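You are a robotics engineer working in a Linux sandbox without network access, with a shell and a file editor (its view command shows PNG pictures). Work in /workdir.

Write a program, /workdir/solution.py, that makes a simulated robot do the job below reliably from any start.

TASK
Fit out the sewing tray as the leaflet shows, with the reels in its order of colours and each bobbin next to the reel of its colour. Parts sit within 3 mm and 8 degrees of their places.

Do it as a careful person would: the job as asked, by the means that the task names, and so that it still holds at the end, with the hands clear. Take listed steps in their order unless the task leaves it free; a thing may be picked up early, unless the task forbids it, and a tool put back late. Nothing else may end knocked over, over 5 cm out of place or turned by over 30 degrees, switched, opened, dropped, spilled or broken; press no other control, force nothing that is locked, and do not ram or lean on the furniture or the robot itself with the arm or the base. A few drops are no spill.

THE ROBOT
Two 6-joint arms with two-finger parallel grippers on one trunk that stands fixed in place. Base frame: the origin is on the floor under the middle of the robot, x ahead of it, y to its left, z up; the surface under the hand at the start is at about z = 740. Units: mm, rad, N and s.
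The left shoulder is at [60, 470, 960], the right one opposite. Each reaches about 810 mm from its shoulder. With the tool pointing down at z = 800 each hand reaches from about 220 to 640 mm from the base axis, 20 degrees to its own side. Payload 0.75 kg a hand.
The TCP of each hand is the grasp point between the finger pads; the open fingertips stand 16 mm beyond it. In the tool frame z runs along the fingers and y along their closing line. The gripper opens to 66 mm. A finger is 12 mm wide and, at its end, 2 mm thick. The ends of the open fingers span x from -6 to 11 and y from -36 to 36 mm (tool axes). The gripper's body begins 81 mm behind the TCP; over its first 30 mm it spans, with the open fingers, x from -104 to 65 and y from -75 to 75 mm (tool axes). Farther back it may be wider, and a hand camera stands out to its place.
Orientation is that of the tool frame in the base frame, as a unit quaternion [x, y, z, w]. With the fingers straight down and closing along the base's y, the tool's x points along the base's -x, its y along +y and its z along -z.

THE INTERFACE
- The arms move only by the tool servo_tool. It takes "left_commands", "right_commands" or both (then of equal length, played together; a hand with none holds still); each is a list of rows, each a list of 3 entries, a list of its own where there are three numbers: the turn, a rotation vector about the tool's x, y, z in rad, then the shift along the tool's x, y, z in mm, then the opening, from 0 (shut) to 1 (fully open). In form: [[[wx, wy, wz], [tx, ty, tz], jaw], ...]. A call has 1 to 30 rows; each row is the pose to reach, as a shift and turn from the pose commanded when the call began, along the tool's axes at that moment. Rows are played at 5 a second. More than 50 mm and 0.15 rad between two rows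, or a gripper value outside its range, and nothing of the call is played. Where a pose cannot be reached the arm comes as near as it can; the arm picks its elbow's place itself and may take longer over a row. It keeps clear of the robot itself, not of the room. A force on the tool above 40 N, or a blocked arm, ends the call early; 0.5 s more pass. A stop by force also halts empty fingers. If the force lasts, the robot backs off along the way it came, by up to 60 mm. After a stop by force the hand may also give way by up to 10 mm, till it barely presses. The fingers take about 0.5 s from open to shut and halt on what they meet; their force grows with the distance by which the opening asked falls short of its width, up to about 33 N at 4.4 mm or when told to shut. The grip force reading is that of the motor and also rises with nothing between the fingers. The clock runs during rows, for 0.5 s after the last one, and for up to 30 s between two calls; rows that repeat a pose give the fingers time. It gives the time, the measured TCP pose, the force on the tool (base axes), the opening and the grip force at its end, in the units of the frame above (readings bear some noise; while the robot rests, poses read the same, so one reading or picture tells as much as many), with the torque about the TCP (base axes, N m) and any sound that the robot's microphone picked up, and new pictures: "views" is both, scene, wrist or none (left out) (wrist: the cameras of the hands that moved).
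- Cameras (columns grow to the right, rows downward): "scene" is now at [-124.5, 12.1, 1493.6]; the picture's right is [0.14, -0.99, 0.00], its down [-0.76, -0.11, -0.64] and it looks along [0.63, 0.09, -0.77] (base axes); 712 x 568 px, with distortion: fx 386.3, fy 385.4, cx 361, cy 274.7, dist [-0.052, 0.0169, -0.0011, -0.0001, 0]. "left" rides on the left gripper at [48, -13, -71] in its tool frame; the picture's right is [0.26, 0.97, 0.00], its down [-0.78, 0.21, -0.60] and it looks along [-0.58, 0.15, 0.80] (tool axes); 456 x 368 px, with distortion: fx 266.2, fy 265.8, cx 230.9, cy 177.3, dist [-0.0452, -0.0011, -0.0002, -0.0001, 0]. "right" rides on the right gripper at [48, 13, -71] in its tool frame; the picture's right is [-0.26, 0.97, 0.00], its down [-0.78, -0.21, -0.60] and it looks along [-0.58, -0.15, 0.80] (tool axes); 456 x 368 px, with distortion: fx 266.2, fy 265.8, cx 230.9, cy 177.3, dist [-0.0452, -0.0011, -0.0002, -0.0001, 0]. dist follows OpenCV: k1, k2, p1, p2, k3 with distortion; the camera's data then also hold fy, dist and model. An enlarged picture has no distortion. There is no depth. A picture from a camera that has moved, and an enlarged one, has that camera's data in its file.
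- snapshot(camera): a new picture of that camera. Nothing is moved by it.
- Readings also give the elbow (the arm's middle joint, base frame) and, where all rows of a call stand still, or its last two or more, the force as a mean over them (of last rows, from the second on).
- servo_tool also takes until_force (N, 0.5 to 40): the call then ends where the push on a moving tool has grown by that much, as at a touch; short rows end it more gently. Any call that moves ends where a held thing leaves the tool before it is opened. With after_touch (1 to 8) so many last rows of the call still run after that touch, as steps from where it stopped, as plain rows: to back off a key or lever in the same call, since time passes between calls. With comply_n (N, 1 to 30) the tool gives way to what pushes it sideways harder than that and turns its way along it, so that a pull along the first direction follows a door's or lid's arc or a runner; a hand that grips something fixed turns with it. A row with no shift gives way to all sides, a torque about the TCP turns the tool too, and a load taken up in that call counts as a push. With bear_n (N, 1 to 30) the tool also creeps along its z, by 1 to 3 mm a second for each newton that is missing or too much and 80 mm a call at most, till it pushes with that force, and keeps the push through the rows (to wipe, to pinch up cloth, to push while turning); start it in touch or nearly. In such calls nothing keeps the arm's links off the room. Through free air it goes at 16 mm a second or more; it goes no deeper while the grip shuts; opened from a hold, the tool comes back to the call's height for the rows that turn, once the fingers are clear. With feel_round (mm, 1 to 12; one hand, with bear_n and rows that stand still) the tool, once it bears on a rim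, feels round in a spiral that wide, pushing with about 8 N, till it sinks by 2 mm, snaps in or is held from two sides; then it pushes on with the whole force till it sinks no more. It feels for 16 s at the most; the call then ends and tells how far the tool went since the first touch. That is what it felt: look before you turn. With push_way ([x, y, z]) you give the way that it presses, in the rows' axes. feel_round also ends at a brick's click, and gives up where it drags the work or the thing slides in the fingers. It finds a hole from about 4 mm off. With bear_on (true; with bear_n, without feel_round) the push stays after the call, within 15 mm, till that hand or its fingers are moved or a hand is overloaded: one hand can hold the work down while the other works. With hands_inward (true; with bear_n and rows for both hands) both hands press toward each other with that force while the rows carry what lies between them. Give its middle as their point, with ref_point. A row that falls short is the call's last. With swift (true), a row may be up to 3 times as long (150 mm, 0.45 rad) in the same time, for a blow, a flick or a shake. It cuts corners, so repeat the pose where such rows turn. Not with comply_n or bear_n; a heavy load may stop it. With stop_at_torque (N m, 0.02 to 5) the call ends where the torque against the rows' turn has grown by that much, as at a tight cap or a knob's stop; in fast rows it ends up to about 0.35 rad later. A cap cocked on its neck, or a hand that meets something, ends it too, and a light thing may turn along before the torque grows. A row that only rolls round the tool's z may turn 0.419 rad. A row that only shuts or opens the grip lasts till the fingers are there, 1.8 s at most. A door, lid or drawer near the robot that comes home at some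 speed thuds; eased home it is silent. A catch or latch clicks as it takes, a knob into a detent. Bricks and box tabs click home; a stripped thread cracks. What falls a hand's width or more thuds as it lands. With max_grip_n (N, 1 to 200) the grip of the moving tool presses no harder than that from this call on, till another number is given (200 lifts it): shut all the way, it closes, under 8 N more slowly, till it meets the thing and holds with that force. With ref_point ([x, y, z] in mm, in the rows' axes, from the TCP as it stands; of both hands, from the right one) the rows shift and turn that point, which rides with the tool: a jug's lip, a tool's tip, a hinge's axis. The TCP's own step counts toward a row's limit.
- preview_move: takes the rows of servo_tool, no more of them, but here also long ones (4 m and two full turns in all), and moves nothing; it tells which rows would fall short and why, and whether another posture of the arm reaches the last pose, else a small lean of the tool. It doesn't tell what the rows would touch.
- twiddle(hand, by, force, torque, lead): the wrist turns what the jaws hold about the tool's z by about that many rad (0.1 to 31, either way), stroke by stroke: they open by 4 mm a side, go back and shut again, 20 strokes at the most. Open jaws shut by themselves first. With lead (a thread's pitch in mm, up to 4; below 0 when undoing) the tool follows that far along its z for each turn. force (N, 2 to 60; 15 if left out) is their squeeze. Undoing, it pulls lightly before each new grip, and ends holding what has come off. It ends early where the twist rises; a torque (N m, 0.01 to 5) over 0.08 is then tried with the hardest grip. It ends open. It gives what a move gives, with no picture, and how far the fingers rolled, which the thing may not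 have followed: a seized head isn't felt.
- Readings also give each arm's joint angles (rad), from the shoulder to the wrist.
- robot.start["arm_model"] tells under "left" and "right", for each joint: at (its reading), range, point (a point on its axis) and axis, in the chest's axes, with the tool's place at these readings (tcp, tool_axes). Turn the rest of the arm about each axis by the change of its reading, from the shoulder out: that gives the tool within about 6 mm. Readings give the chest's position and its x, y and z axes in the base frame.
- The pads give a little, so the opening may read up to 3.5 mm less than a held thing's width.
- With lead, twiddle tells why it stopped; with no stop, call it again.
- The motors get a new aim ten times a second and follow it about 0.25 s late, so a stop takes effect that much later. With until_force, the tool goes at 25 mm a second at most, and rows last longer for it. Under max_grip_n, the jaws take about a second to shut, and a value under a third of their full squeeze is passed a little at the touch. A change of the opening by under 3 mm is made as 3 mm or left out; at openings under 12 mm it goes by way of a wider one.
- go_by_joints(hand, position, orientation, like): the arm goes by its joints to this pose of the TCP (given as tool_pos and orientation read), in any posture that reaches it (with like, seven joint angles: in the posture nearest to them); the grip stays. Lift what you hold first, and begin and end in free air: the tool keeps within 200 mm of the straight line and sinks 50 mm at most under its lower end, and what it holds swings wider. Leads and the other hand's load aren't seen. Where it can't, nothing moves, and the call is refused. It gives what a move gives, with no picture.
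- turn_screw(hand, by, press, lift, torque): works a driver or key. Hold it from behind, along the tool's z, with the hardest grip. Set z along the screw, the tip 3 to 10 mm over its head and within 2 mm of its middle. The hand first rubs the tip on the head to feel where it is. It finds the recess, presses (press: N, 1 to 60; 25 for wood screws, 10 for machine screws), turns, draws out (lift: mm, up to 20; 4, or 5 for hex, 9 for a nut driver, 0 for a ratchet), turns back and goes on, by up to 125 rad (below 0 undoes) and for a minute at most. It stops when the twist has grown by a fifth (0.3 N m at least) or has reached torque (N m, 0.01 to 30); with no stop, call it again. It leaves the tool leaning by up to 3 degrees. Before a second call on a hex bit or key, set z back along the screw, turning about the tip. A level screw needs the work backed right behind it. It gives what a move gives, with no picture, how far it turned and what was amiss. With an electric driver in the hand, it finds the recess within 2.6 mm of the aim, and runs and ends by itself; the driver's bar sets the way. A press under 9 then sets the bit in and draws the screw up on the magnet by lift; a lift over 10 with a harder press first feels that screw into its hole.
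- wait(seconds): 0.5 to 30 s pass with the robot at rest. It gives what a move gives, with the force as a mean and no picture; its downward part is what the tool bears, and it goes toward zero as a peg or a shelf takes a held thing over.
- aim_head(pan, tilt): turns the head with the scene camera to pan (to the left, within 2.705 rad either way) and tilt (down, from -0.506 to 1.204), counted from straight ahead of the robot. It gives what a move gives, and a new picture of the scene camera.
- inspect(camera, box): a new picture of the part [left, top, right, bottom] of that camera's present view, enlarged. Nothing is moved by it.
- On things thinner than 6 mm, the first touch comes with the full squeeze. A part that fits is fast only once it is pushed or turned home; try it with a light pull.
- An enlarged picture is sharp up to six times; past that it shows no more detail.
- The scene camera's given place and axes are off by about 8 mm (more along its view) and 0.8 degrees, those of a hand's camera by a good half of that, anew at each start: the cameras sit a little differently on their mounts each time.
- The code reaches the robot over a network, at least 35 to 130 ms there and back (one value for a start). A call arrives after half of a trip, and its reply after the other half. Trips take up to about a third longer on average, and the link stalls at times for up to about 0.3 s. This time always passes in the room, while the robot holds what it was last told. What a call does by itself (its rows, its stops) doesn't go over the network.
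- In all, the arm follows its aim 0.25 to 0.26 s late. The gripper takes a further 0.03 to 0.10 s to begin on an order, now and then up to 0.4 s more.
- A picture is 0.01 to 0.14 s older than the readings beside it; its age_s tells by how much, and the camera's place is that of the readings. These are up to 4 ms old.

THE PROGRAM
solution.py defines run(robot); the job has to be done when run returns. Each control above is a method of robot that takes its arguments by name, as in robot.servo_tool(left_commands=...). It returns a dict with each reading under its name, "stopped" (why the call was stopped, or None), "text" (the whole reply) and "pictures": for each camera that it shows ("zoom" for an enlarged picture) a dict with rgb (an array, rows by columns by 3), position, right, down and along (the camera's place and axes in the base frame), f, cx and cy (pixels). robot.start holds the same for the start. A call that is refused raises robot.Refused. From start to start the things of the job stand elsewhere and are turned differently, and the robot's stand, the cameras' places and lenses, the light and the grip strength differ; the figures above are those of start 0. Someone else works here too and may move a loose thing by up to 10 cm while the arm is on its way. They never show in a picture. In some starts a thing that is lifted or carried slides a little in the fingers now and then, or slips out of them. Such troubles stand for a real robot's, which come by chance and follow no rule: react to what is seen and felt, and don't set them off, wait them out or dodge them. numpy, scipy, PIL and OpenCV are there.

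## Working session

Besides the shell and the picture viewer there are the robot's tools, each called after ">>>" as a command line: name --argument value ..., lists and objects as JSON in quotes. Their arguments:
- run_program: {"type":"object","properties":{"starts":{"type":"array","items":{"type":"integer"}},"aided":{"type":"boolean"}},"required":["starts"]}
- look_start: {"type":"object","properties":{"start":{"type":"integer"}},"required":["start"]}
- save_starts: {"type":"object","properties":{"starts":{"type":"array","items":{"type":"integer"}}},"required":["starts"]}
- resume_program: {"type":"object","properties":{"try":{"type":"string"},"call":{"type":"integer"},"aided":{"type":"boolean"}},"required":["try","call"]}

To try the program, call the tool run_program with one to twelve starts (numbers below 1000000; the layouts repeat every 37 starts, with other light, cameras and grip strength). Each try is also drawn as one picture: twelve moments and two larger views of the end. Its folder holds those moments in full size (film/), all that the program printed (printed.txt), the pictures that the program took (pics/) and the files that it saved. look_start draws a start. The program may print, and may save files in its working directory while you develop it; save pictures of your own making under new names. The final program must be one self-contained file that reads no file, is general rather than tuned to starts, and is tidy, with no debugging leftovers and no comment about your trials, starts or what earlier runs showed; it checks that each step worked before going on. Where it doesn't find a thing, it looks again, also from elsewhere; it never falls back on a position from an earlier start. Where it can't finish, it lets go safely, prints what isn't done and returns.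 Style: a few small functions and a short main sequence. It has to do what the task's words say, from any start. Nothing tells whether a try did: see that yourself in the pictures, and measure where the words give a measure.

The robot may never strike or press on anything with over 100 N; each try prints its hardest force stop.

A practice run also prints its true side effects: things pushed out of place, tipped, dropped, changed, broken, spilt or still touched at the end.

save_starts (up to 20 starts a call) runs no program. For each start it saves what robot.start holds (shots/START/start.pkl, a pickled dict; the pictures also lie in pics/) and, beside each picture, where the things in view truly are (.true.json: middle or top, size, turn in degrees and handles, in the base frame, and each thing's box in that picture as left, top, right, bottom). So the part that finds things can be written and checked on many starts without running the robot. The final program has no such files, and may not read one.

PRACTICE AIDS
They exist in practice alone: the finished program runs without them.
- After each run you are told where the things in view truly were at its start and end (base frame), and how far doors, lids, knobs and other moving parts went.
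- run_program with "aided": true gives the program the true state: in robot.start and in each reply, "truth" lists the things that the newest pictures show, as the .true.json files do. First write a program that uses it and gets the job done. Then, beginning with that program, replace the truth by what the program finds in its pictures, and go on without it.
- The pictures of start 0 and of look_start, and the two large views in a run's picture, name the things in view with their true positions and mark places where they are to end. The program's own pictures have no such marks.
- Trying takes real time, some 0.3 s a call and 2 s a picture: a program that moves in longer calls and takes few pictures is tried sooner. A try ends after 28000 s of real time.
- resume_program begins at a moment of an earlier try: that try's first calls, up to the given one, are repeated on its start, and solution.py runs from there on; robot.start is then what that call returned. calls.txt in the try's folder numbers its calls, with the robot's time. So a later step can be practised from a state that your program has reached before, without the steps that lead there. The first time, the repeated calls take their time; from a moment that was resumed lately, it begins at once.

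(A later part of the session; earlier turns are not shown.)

```bash
cd /workdir && wc -l src/*.py && cat build.sh
```

```text
   72 src/10_geometry.py
  162 src/20_solids.py
  148 src/25_parts.py
  288 src/30_vision.py
   63 src/40_kinematics.py
  165 src/50_finding.py
  155 src/55_table.py
   77 src/60_arm.py
  180 src/65_hand.py
  164 src/70_planning.py
  238 src/80_handling.py
   37 src/90_main.py
 1749 total
#!/bin/bash
# usage: build.sh [extra files appended after src/*.py]
cd /workdir
python3 - "$@" <<'PY'
import glob,sys
parts=[open(f).read().strip('\n') for f in sorted(glob.glob('src/[0-9]*.py'))+sys.argv[1:]]
open('solution.py','w').write('\n\n\n'.join(parts)+'\n')
PY
python3 -c "import ast;ast.parse(open('/workdir/solution.py').read())" && wc -l solution.py
```

```bash
cd /workdir && cat src/80_handling.py src/90_main.py
```

```text
# ---------------------------------------------------------------- handling

DITHER = np.array([(0, 0), (0, 0), (1, 0), (-1, 0), (0, 1), (0, -1), (2, 0), (-2, 0)])


def travel(hand, table, q):
    if hand.adrift:
        hand.resync(hand.q)
    hand.follow(way_to(hand, table, q))
    hand.eagerness = 0.9


def reach(hand, table, tool, tolerance, tries=3):
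    """Comes down on a pose of the tool, and again while it is missed by too much."""
    descent = descent_to(hand, table, tool)
    for tried in range(tries):
        height = max(hand.tool()[2, 3], hand.tool(descent[0])[2, 3]) - tool[2, 3]
        hand.swoop(hand.postures(raised(tool, height)), descent)
        if hand.miss(tool) < tolerance * (1 + 0.06 * tried):
            break


def parked(side):
    return joints_for(side, pose((300, 560 * SIDE[side], 1050), (0, np.pi, 0)))


def park(hand, table):
    if norm(hand.q - parked(hand.side)) > 0.2:
        travel(hand, table, parked(hand.side))


def calibrate(hand, table):
    """Looks at the tray with the wrist turned three ways, to learn the arm's errors."""
    toward = (table.tray.centre() - shoulder(hand.side))[:2]
    spot = shoulder(hand.side)[:2] + unit(toward) * min(540, norm(toward) - 110)
    for roll, tilt, height in ((0, 0.0, 150), (1.1, 0.2, 140), (-2.6, 0.6, 135)):
        tool = (upright(*spot, TABLE + height, np.arctan2(toward[1], toward[0])) @ pose(turn=(0, np.pi - tilt, 0))
                @ pose(turn=(0, 0, roll * SIDE[hand.side])))
        travel(hand, table, hand.joints(tool))
        hand.look(table)
    park(hand, table)


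def sight(hand, table, part, support=0.0):
    """Makes sure that the hand's camera shows a part in its place, with at least this share of its edges."""
    seen = hand.look(table).get(part, 0)
    if seen < support or seen < 0.4 and presence(hand.view, part, table.bodies + hand.fingers) < -0.05:
        raise Trouble('it is not where it should be')


def pick(hand, table, part, grip):
    hand.opening, lift = best_opening(table, part, part.pose @ grip), lift_for(part, part.pose)
    travel(hand, table, vantage(hand, table, part.pose @ grip, lift))
    sight(hand, table, part, 0.3)
    above = part.corners()[:, 2].max() + 14 - apply(part.pose @ grip, PAD)[2]
    reach(hand, table, raised(part.pose @ grip, above), 3)
    sight(hand, table, part, 0.2)
    for _ in range(3):
        reach(hand, table, part.pose @ grip, 1.5, 2)
        sight(hand, table, part)
        if hand.miss(part.pose @ grip) < 1.8:
            break
    hand.set_jaws(0, part.squeeze)
    if not max(part.width - 5, 2) < hand.width < part.width + 2.5:
        raise Trouble('the fingers did not close on it')
    hand.look(table)
    hand.take(part, grip)
    hand.follow(hand.plumb(hand.tool(), 0, lift))
    hand.look_at_held(table)


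class Landing:
    """Where the held part is to come down: on its seat, or on a spot of the table."""

    def __init__(self, hand, table, spot=None):
        self.hand, self.table, self.part, self.spot = hand, table, hand.held, spot
        at = self.part.goal() if spot is None else spot
        costs, tools = ratings(hand, self.part, at, hand.grip()[None], 2, table.others(self.part), slack=1.2)
        self.cost, self.twin = costs[0], inverse(at) @ tools[0] @ inverse(hand.grip())
        self.entry, self.first_grip = self.part.entry if spot is None else 0, hand.grip()

    def pose(self):
        return (self.part.goal() if self.spot is None else self.spot) @ self.twin

    def tool(self, height=0.0, shift=(0, 0)):
        return raised(self.pose(), height) @ pose((*shift, 0)) @ self.hand.grip()

    def heights(self):
        """How far the two ends of the part's foot are over their places."""
        foot = np.array([(x, 0, 0) for x in (self.part.low[0], self.part.high[0])])
        return (apply(self.part.pose, foot) - apply(self.pose(), foot))[:, 2]

    def height(self):
        return self.heights().max()

    def look(self):
        seen = self.hand.look(self.table)
        self.hand.look_at_held(self.table)
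        return seen

    def true_up(self):
        """Rests a divider on the rim beside its slots, which levels it in the fingers and tells how it is held."""
        hand, part, beside = self.hand, self.part, self.pose() @ pose((0, 8, self.entry))
        line = beside @ self.first_grip
        reach(hand, self.table, raised(line, 16), 3)
        for start, depth in ((16, -7), (-7, -12), (-12, -17)):
            hand.follow(hand.plumb(line, start, depth)[1:])
            if hand.tool()[2, 3] - line[2, 3] > depth + 4:
                break
        hand.look(self.table)
        at = hand.tool() @ inverse(self.first_grip)
        part.pose = at @ pose((0, 0, beside[2, 3] - at[2, 3]), (0, at[2, 0], 0))
        hand.taken = part.local
        hand.slacken()
        hand.follow(hand.plumb(hand.tool(), 0, 16))

    def engage(self, shift):
        """Lines a close-fitting part up just over its seat and lets it into the mouth; tells whether it went in."""
        hand = self.hand
        for _ in range(3):
            reach(hand, self.table, self.tool(self.entry + 2.5, shift), self.part.tolerance, 8)
            self.look()
            if hand.miss(self.tool(self.entry + 2.5, shift)) < 1.5 * self.part.tolerance:
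                break
        hand.follow(hand.plumb(hand.tool(hand.asked), 0, -8.5)[1:])
        self.look()
        hand.slacken()
        return self.height() < self.entry - 3.5

    def hover(self):
        """Brings a part with room around it just over its place."""
        for _ in range(3):
            reach(self.hand, self.table, self.tool(3), 1.0 if self.entry else 3)
            self.look()
            if self.hand.miss(self.tool(self.height())) < (1.3 if self.entry else 4):
                break

    def lower(self, line):
        """Lowers the part along a pose of the tool; tells whether it has come down."""
        enough = 3.5 if self.part.long else 5.5
        for press in (1.5, 3, 4):
            over, before = self.tool()[2, 3] - line[2, 3], self.height()
            self.hand.follow(self.hand.plumb(line, over + before, over - press)[1:])
            self.look()
            if not 1.5 < self.height() < 7 or before - 0.7 < self.height() < enough:
                break
            line = self.tool()
        return self.height() < enough

    def attempt(self, shift):
        """One try at setting the part down from just above; where it fails, the part is drawn out again."""
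        hand = self.hand
        if self.entry and self.part.width < 10:
            self.true_up()
        if self.entry and self.part.play < 2:
            down = self.engage(shift) and self.lower(hand.tool())
            hand.slacken()
        else:
            self.hover()
            down = self.lower(hand.tool(hand.asked))
        if not down:
            hand.follow(hand.plumb(hand.tool(), 0, max(self.entry + 16 - self.heights().min(), 5)))
            self.look()
        return down


def place(landing):
    hand, table, part = landing.hand, landing.table, landing.part
    if np.isinf(landing.cost):
        raise Trouble('it cannot be set down as it is held')
    travel(hand, table, hand.postures(landing.tool(lift_for(part, landing.pose()))))
    seen = landing.look()
    if landing.entry and max(seen.get(body, 0) for body in table.group(table.tray)) < 0.35:
        raise Trouble('the tray is not where it should be')
    reach(hand, table, landing.tool(landing.entry + 14), 2.5)
    landing.look()
    if not any(landing.attempt(part.tolerance * shift) for shift in DITHER):
        raise Trouble('it does not go in')
    release(landing)


def release(landing):
    hand, table, part, at = landing.hand, landing.table, landing.part, landing.pose()
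    opening, grip = best_opening(table, part, hand.tool()), hand.grip()
    if not landing.entry or part.play > 1:
        at = pose((part.pose - at)[:3, 3] * (1, 1, 0)) @ at
    hand.let_go().pose = at
    part.ride(part.base if landing.entry else None)
    hand.set_jaws(opening)
    hand.look(table)
    lift = lift_for(part, at)
    tool = pose((apply(part.pose @ grip, PAD) - apply(hand.tool(), PAD)) * (1, 1, 0)) @ hand.tool()
    hand.follow([*hand.plumb(tool, 2, lift), vantage(hand, table, tool, lift)])
    sight(hand, table, part)


def carry(hands, table, part):
    """Takes a part one leg further on its way to its seat."""
    chosen, grip, spot = plan(hands, table, part)
    for hand in hands:
        hand.doubt(0.6)
        if hand is not chosen:
            park(hand, table)
    part.tried.append(grip)
    pick(chosen, table, part, grip)
    place(Landing(chosen, table, spot))
    if spot is not None:
        part.tried.pop()


def withdraw(hand, table):
    """Takes the hand, with what it holds, out of wherever it is and parks it."""
    if not hand.held and hand.opening == 0:
        hand.set_jaws(min(max(hand.width + 8, 14), OPEN))
    lowest = hand.held.corners()[:, 2].min() if hand.held else apply(hand.tool(), PAD)[2]
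    if lowest < TABLE + HOVER - 10:
        hand.follow(hand.plumb(hand.tool(), 0, TABLE + HOVER - lowest))
    park(hand, table)


def take_stock(robot, hands, table):
    """Clears the view and looks over the whole table."""
    for hand in hands:
        for _ in range(3):
            try:
                withdraw(hand, table)
                break
            except Trouble as trouble:
                print(f'{hand.side} hand: {trouble}')
        hand.doubt(2)
    survey(robot, table)


def unload(hand, table):
    """Sets down on the table what a hand still holds."""
    hand.look_at_held(table)
    landings = [Landing(hand, table, spot) for spot in free_spots(table, hand.held, NEAR_SPOTS + FAR_SPOTS)]
    place(min(landings, key=lambda landing: landing.cost))
# ---------------------------------------------------------------- the job

def fit_out(robot, hands, table):
    """Seats the parts step by step, till a look over the table finds none left that can be seated."""
    checked = False
    while True:
        holder = next((hand for hand in hands if hand.held), None)
        part = holder.held if holder else next_part(hands, table)
        if part and part.failures < 9:
            try:
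                checked = False
                if holder:
                    unload(holder, table)
                else:
                    carry(hands, table, part)
                continue
            except Trouble as trouble:
                part.failures += 1
                print(f'{part.name}: {trouble}')
        elif checked:
            return
        take_stock(robot, hands, table)
        checked = True


def run(robot):
    hands = [Hand(robot, side) for side in SIDE]
    for hand in hands:
        hand.resync(parked(hand.side))
    table = survey(robot)
    if not table:
        print('Not done: the tray, the rack and the leaflet were not all found')
        return
    for hand in hands:
        calibrate(hand, table)
    fit_out(robot, hands, table)
    print('Not done:', ', '.join(part.name for part in table.parts if not part.seated()) or 'nothing')
```

```bash
cd /workdir && cat src/55_table.py src/60_arm.py src/65_hand.py
```

```text
# ---------------------------------------------------------------- what stands on the table

def yaws(count, span=np.pi):
    return [upright(0, 0, 0, span * i / count) for i in range(count)]


def grid(xs, half):
    return list(itertools.product(xs, range(-half, half + 1, 130)))


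HEAD_AIMS = ((0.0, 0.8), (0.3, 0.85), (-0.3, 0.85))
EVERYWHERE = grid(range(250, 900, 130), 650)
TRUNK = Body('trunk', [box((-200, 187), (-600, 600), (0, 850), 'finger')], np.eye(4))


def colour_order(view, leaflet):
    """The threads in the order in which the leaflet's view from above shows reels and bobbins."""
    ring = 3.3 * np.array([(0, np.cos(a), np.sin(a)) for a in np.arange(8) * np.pi / 4])
    spots = np.array([[(0, -70 - 15.1 * i, s) for s in (58, 31)] for i in range(5)])
    points = (spots[:, :, None] + ring).reshape(5, -1, 3)
    inks, best = unit(tones(0.7 * np.array([COLOURS[t] for t in THREADS])) - tones(COLOURS['steel'] / 2)), (-9, None)
    for shift in itertools.product([0], range(-4, 5, 2), range(-4, 5, 2)):
        seen = np.median(sample(view.softened(0.7)[1], view.project(apply(leaflet.pose, points + shift))), axis=1)
        fits = (seen - tones(COLOURS['steel'] / 2)) @ inks.T
        best = max([best] + [(fits[range(5), order].sum(), order) for order in itertools.permutations(range(5))])
    return [THREADS[i] for i in best[1]]


class Table:
    """The tray, its parts in the leaflet's order and what else stands about, each where it was last seen."""

    def __init__(self, view):
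        self.tray, self.rack = Body('tray', tray_solids()), Body('rack', rack_solids(), np.eye(4))
        self.leaflet = Body('leaflet', leaflet_solids())
        self.tape = Body('tape', [box((-10, 10), (-500, 500), (0, 0.05), 'tape')])
        given = view.pose
        self.aim_camera(view)
        finder = Finder(view)
        finder.accept([self.tray])
        finder.place([self.tape], yaws(1), grid([240], 130), enough=0.3)
        self.find_leaflet(finder)
        finder.keep_to_table()
        self.steps = make_steps(self.tray, colour_order(view, self.leaflet))
        self.parts = sum(self.steps, [])
        for divider, y in zip(self.parts, (40, 0, -40)):
            divider.pose = pose((0, y, 5))
            divider.ride(self.rack)
        finder.place([self.rack] + self.parts[:3], yaws(36, 2 * np.pi), grid([300, 430], 260))
        self.bodies = [self.tray, self.rack, self.leaflet, self.tape] + self.parts
        for part in sorted(self.parts[3:], key=lambda p: -p.reach):
            self.seek(finder, part)
        loose = [self.tray, self.rack] + [part for part in self.parts[3:] if not part.lost]
        fit(view, loose, self.bodies, [stiffness(4, 0.006)] + [on_table(body, 5, 0.03) for body in loose], (3, 2.5))
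        self.head_error = inverse(given) @ view.pose

    def aim_camera(self, view):
        """Finds the tray, and by its known size on the table where the head camera truly is."""
        tray, given = self.tray, view.pose
        Finder(view).place([tray], yaws(18), grid([400, 530, 660], 260), turns=2, enough=0.4)
        found = []
        for at in (tray.pose, stepped(tray.pose, np.r_[np.zeros(5), np.pi])):
            view.pose, tray.pose = given, at
            result = fit(view, [tray], [tray], [stiffness((6, 6, 12), 0.012), on_table(tray, 20, 0.05)], (8, 6, 4, 3))
            found.append((result.support[0], view.pose, tray.pose))
        _, view.pose, tray.pose = max(found, key=lambda f: f[0])

    def find_leaflet(self, finder):
        """Finds the leaflet by its edges, since its paper may look like the wall."""
        leaflet, scene, guesses, found = self.leaflet, [self.leaflet] + finder.known, [], []
        for spot, yaw in itertools.product(grid([690, 770], 260), (-0.12, -0.04, 0.04, 0.12)):
            leaflet.pose = upright(*spot, TABLE, yaw) @ pose(turn=(0, 0.51, 0))
            guesses.append((search(finder.levels[4], [leaflet], scene, 21, mover=leaflet), leaflet.pose))
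        for _, at in sorted(guesses, key=lambda f: -f[0])[:6]:
            foot = finder.view.on_level(finder.view.project(at[:3, 3]), TABLE)
            finder.settle([leaflet], pose(foot - at[:3, 3]) @ at)
            found.append((fit(finder.view, [leaflet], scene, [FAST, on_table(leaflet, 5, 0.03)], (3,)).support[0], leaflet.pose))
        support, leaflet.pose = max(found, key=lambda f: f[0])
        if support < 0.25:
            raise Trouble('the leaflet is not to be seen')
        finder.accept([leaflet])

    def group(self, body):
        return [body] + [other for other in self.bodies if other.rides_on(body)]

    def others(self, part):
        """What the hand and this part must keep clear of."""
        return [body for body in self.bodies if body not in self.group(part) and body is not self.tape] + [TRUNK]

    def pinned(self, body):
        """Whether a body cannot move against the tray."""
        return body is self.tray or body.rides_on(self.tray) and body.play < 1

    def freedom(self, body):
        """The stiffness with which a picture may correct a body's pose."""
        if body is self.tray:
            return FAST
        if body.rides_on(self.tray):
            return on_table(body, 0.1 + 0.35 * body.play, 0.008 * body.play)
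        return on_table(body, 2, 1.5 / body.reach)

    def update(self, view):
        """Checks each thing against a new picture from the head, and searches for those that are not there."""
        view.pose = view.pose @ self.head_error
        finder = Finder(view)
        finder.accept([self.tape, self.leaflet])
        finder.keep_to_table()
        for base in (self.tray, self.rack):
            group, known = self.group(base), base.pose
            found = [finder.settle(group, known)]
            if found[0][0] < 0.35:
                rests = [upright(0, 0, 0, yaw_of(known) + turn) for turn in np.arange(-0.9, 0.91, 0.15)]
                found.append(finder.find(group, rests, known[:2, 3] + 90 * np.array(grid((-130, 0, 130), 130)) / 130))
            base.pose = max(found, key=lambda f: f[0])[1]
            finder.accept([base])
        about = sorted((part for part in self.parts if not isinstance(part.carrier, View)), key=lambda part: -part.reach)
        doubtful = [part for part in about if part.lost or not self.confirms(finder, part)]
        finder.accept([part for part in about if part not in doubtful])
        for part in doubtful:
            known = part.carrier, part.local
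            there = not part.lost and presence(finder.levels[2], part, self.bodies) > 0
            if not self.seek(finder, part) and there:
                (part.carrier, part.local), part.lost = known, False
                finder.accept([part])

    def seek(self, finder, part):
        """Searches the whole table for a part; tells whether it was found."""
        part.lose()
        merit, at = finder.find([part], part.headings(), EVERYWHERE, part.turns)
        part.lose()
        if merit > 0.3:
            part.pose, part.lost = at, False
            finder.accept([part])
        return not part.lost

    def confirms(self, finder, part):
        """Whether a picture from the head shows a part where it is thought to be."""
        if not finder.view.shows(finder.view.project(part.centre())):
            return True
        if part.rides_on(self.tray):
            return presence(finder.levels[2], part, self.bodies) > -0.3
        return finder.merit(part, self.bodies, self.freedom(part)) > 0.3


def survey(robot, table=None):
    """Finds the things on the table, or finds them again; turns the head other ways while some are missing."""
    for aim in HEAD_AIMS:
        try:
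            if table:
                table.update(panorama(robot, *aim))
            table = table or Table(panorama(robot, *aim))
            if not any(part.lost for part in table.parts):
                break
        except Trouble as trouble:
            print(trouble)
    return table
# ---------------------------------------------------------------- moving an arm

OPEN = 66.0
SAG = np.array([0, -24, -11, 1, -4, -1]) * 1e-3
FRICTION = np.array([2, 18, 10, 1, 1, 1]) * 1e-3
RUN_UP = np.array([8, 30, 50, 6, -80, 6]) * 1e-3


class Arm:
    """Moves an arm through postures, leading each joint by as much as its sag and friction hold it back."""

    def __init__(self, robot, side):
        self.robot, self.side, self.opening, self.sag, self.eagerness = robot, side, OPEN, SAG.copy(), 0.9
        self.q = read_joints(robot.start, side)
        self.note(robot.start)
        self.slacken()
        self.aim, self.adrift = self.q, True

    def note(self, reply):
        self.reply, self.q, self.width = reply, read_joints(reply, self.side), reply[self.side + '_width']

    def slacken(self):
        """Lets the next move begin where the arm is, with no joint pushing either way."""
        self.asked, self.lead = self.q, np.zeros(6)

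    def rows_to(self, aims):
        """The aims with so many between them that no row is too long."""
        rows = [self.aim]
        for aim in aims:
            rates = [jacobian(self.side, q) @ (aim - rows[-1]) for q in (rows[-1], aim)]
            count = max(max(norm(rate[:3]) / 36, norm(rate[3:]) / 0.1) for rate in rates)
            rows += list(np.linspace(rows[-1], aim, int(max(count, np.abs(aim - rows[-1]).max() / 0.1)) + 2)[1:])
        return rows[1:]

    def play(self, aims, **options):
        rows = self.rows_to(aims)
        for some in np.array_split(rows, len(rows) // 28 + 1):
            steps = [twist(inverse(forward(self.side, self.aim)) @ forward(self.side, row)) for row in some]
            commands = [[step[3:].tolist(), step[:3].tolist(), self.opening / OPEN] for step in steps]
            self.note(self.robot.servo_tool(**{self.side + '_commands': commands}, views='none', **options))
            self.aim = some[-1]
            short = next((why for key, why in self.reply.items() if 'out of reach' in key), None)
            astray = np.abs(self.aim - self.sag - self.q).max() > 0.12 and 'it did not follow its command'
            if self.reply['stopped'] or short or astray:
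                self.slacken()
                self.aim, self.adrift = self.q + self.sag, True
                raise Trouble(f'the arm stopped: {self.reply["stopped"] or short or astray}')

    def follow(self, postures, **options):
        aims = []
        for q in postures:
            self.asked, self.lead = q, (self.lead + 2.5 * (q - self.asked)).clip(-FRICTION, FRICTION)
            aims.append(q + self.sag + self.lead)
        self.play(aims + aims[-1:] * 2, **options)

    def swoop(self, start, descent):
        """Runs up to a descent with each joint turning always the same way, so that the miss tells the sag."""
        top = (descent[0] - RUN_UP).clip(JOINT_LOW - 0.08, JOINT_HIGH + 0.03)
        self.follow([start, top, *np.linspace(top, descent[0], 6), *descent[1:]])
        self.sag += self.eagerness * (self.asked - self.q).clip(-0.015, 0.015)
        self.eagerness = max(0.6 * self.eagerness, 0.3)

    def set_jaws(self, opening, squeeze=200):
        self.opening = opening
        self.follow([self.asked] * (1 if squeeze > 30 else 5), max_grip_n=squeeze)

    def resync(self, q):
        """Goes through free air to a posture, in a way that tells again what pose the robot is commanded to."""
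        tool = forward(self.side, q + SAG)
        try:
            self.note(self.robot.go_by_joints(hand=self.side, position=tool[:3, 3].tolist(),
                                              orientation=Rotation.from_matrix(tool[:3, :3]).as_quat().tolist()))
        except self.robot.Refused:
            return
        self.slacken()
        self.sag, self.adrift = SAG.copy(), bool(self.reply['stopped'])
        self.aim = (self.q if self.adrift else q) + SAG
# ---------------------------------------------------------------- where a hand truly is

PAD = np.array([2.8, 0, 11.0])
FINGER = ((16.7, (-2.1, 7.8), (0, 1.7)), (-30, (-18.5, 17.3), (4.4, 21.8)),
          (-45, (-21, 21), (4, 34)), (-81, (-25, 25), (4, 40)))
SLIDES = np.array([pose((x, 0, z), (0, turn, 0)) for x in np.linspace(-12, 12, 17) for z in np.linspace(-9, 15, 17)
                   for turn in np.linspace(-0.3, 0.3, 17)])
PIVOT = upright(500, 0)
PLAY = np.r_[1.2, 1.2, 1.2, 0.005, 0.005, 0.005] ** 2


def finger_solids(sign):
    return [Hull([(x, sign * y, z) for z, xs, ys in ends for x in xs for y in ys], 'finger')
            for ends in zip(FINGER, FINGER[1:])]


def adjoint(T):
    """Takes a twist in the frame of T to the frame that T is given in."""
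    R = T[:3, :3]
    return np.block([[R, np.cross(T[:3, 3], R.T).T], [np.zeros((3, 3)), R]])


class Hand(Arm):
    """An arm that learns from its camera how far its readings are off.

    The errors are the place of the arm's base, an offset for each joint, and a rest that changes with the posture.
    """

    def __init__(self, robot, side):
        self.errors = np.zeros(18)
        self.spread = np.diag(np.r_[np.r_[8, 8, 2, 0.004, 0.004, 0.012, 0.02, 0.012, 0.012, 0.045, 0.035, 0.045] ** 2, PLAY])
        self.view, self.held = View(robot.start['pictures'][side]), None
        self.mount = inverse(read_pose(robot.start, side)) @ self.view.pose
        self.fingers = [Body('finger', finger_solids(sign), np.eye(4)) for sign in (-1, 1)]
        super().__init__(robot, side)
        self.find_mount()

    def note(self, reply):
        before = self.q
        super().note(reply)
        kept = np.exp(-norm(self.q - before) / 0.6 - 0.003)
        fading = np.r_[np.ones(12), np.full(6, kept)]
        self.errors *= fading
        self.spread = self.spread * np.outer(fading, fading) + np.diag(np.r_[np.zeros(12), (1 - kept ** 2) * PLAY])
        self.view.pose = self.tool() @ self.mount
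        self.picture = reply.get('pictures', {}).get(self.side)
        self.show_fingers()

    def play(self, aims, **options):
        try:
            super().play(aims, **options)
        finally:
            if self.held and self.width < 0.45 * self.held.width:
                self.let_go().lose()
                raise Trouble('it slipped out of the fingers')

    def doubt(self, shift):
        """Allows for the tray, against which the errors are reckoned, having moved by about so much."""
        self.spread[[0, 1, 5], [0, 1, 5]] += (shift * np.array([1, 1, 0.004])) ** 2

    def show_fingers(self):
        for finger, sign in zip(self.fingers, (-1, 1)):
            finger.carrier, finger.local = self.view, inverse(self.mount) @ pose((0, sign * self.width / 2, 0))

    def base(self):
        return stepped(PIVOT, self.errors[:6]) @ inverse(PIVOT)

    def tool(self, q=None):
        """The tool's true pose at these readings, or now."""
        return stepped(self.base() @ forward(self.side, (self.q if q is None else q) + self.errors[6:12]), self.errors[12:])

    def joints(self, tools):
        """The readings at which the tool truly has these poses."""
        rest = inverse(stepped(np.eye(4), self.errors[12:]))
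        return joints_for(self.side, inverse(self.base()) @ tools @ rest) - self.errors[6:12]

    def find_mount(self):
        """Finds how the camera sits on the gripper from where it sees the fingers."""
        view, tool, given = self.view, self.tool(), self.view.pose
        view.gain = np.median(view.rgb[:view.size[1] // 2], (0, 1)) / COLOURS['table']
        for finger in self.fingers:
            finger.ride(None)
        search(view, self.fingers, self.fingers, 28, [np.r_[0, 0, z, 0, 0, 0] for z in range(-9, 10, 3)], slide=True)
        fit(view, self.fingers, self.fingers, [stiffness(3, 0.006), FAST, FAST], (8, 4, 3),
            means=[given] + [finger.pose for finger in self.fingers])
        self.mount = inverse(tool) @ view.pose
        self.show_fingers()

    def sensitivity(self):
        """The camera's twist for each of the errors."""
        rows = np.c_[adjoint(inverse(self.tool()) @ PIVOT), jacobian(self.side, self.q + self.errors[6:12]), np.eye(6)]
        return adjoint(inverse(self.mount)) @ rows

    def expose(self, table):
        """Brings the newest picture into the view; gives the scene that it should show."""
        if self.picture is None:
            self.picture = self.robot.snapshot(camera=self.side)['pictures'][self.side]
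        self.view.show(self.picture)
        scene = table.bodies + self.fingers
        match_gain(self.view, scene)
        return scene

    def look(self, table):
        """Corrects the hand's pose and the things in sight by a picture; gives the share of each that is seen."""
        view, scene, rows = self.view, self.expose(table), self.sensitivity()
        things = [body for body in table.bodies if body not in (table.tape, table.leaflet) and not body.rides_on(view)
                  and norm(body.centre() - self.tool()[:3, 3]) < 260 + body.reach / 2]
        things = [things[i] for i in np.unique(visible_edges(view, things, scene, 12).owner)] if things else []
        if not things:
            return {}
        expected, before = rows @ self.spread @ rows.T, [view.pose] + [body.pose for body in things]
        sigma = np.sqrt(expected.diagonal())
        radius = 3 * view.f * np.hypot(sigma[:2].max() / 150, sigma[3:5].max())
        if radius > 5:
            depths, rolls = ((-1.5, 0, 1.5) if sigma[2] > 3 else (0,)), (np.arange(-2, 2.1, 0.8) if sigma[5] > 0.015 else (0,))
            search(view, things, scene, min(radius + 4, 56), [sigma * (0, 0, z, 0, 0, a) for z in depths for a in rolls])
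        priors = [np.linalg.inv(expected)] + [table.freedom(body) for body in things]
        result = fit(view, things, scene, priors, (12, 8, 5, 3, 2.5) if radius > 16 else (7, 4, 2.5), before)
        trusted = result.support @ result.count > 8 and (result.support > 0.4) @ result.count > 0.25 * result.count.sum()
        for body, at, support in zip(things, before[1:], result.support):
            if support < 0.35 or not trusted or table.pinned(body):
                body.pose = at
        if trusted:
            gain = self.spread @ rows.T @ priors[0]
            self.errors += gain @ twist(inverse(before[0]) @ view.pose)
            self.spread += gain @ (np.linalg.inv(result.camera) - expected) @ gain.T
        view.pose = self.tool() @ self.mount
        return {body: support * trusted for body, support, count in zip(things, result.support, result.count) if count > 3}

    def take(self, part, grip):
        """Counts a part as held. The pads have set it square and in the middle between them."""
        pad = self.tool() @ pose(PAD)
        planned = inverse(grip @ pose(PAD))
        off = twist(inverse(pad) @ part.pose @ inverse(planned)) * (1, 0, 1, 0, 1, 0)
        part.pose = stepped(pad, off) @ planned
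        part.ride(self.view)
        self.held, self.taken = part, part.local

    def let_go(self):
        part, self.held = self.held, None
        part.ride(None)
        return part

    def look_at_held(self, table):
        """Corrects how the held part sits in the fingers; gives the share of it that is seen."""
        view, scene, part, pad = self.view, self.expose(table), self.held, self.tool() @ pose(PAD)
        to_pad = adjoint(inverse(pad) @ part.pose)

        def settle(mean, give):
            prior = to_pad.T @ stiffness((0.6 * give, 0.5, 0.5 * give), (0.008, 0.012 * give, 0.008)) @ to_pad
            return fit(view, [part], scene, [FAST, prior], (4, 2.5), [view.pose, mean], 4).support[0]

        support, firm = settle(view.pose @ self.taken, 1), part.local
        if support < 0.75:
            part.pose = best_pose(view, part, scene, pad @ SLIDES @ inverse(pad) @ part.pose)
            slid = settle(part.pose, 3)
            slide = to_pad @ twist(inverse(firm) @ part.local)
            if slid > support + min(0.08 + 0.025 * norm(slide[:3]) + 0.5 * norm(slide[3:]), 0.3):
                support, firm, self.taken = slid, part.local, part.local
        part.local = firm
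        return support

    def grip(self):
        """The tool's pose in the frame of the held part."""
        return inverse(self.held.pose) @ self.tool()

    def postures(self, tools):
        postures = self.joints(np.array(tools))
        if joint_room(postures).min() < -0.06:
            raise Trouble('a pose is out of reach')
        return postures

    def plumb(self, tool, start, end):
        """The postures along the vertical through a pose, from one height over it to another."""
        return self.postures([raised(tool, h) for h in np.linspace(start, end, int(np.ceil(abs(end - start) / 8)) + 1)])

    def miss(self, target):
        """How far the fingertips, or the held part, are from where they would be at this pose."""
        points = apply(inverse(self.tool()), self.held.corners()) if self.held else PAD + np.diag((0, self.width / 2, 0))
        return norm((apply(self.tool(), points) - apply(target, points)) * (1, 1, 0.5), axis=1).max()
```

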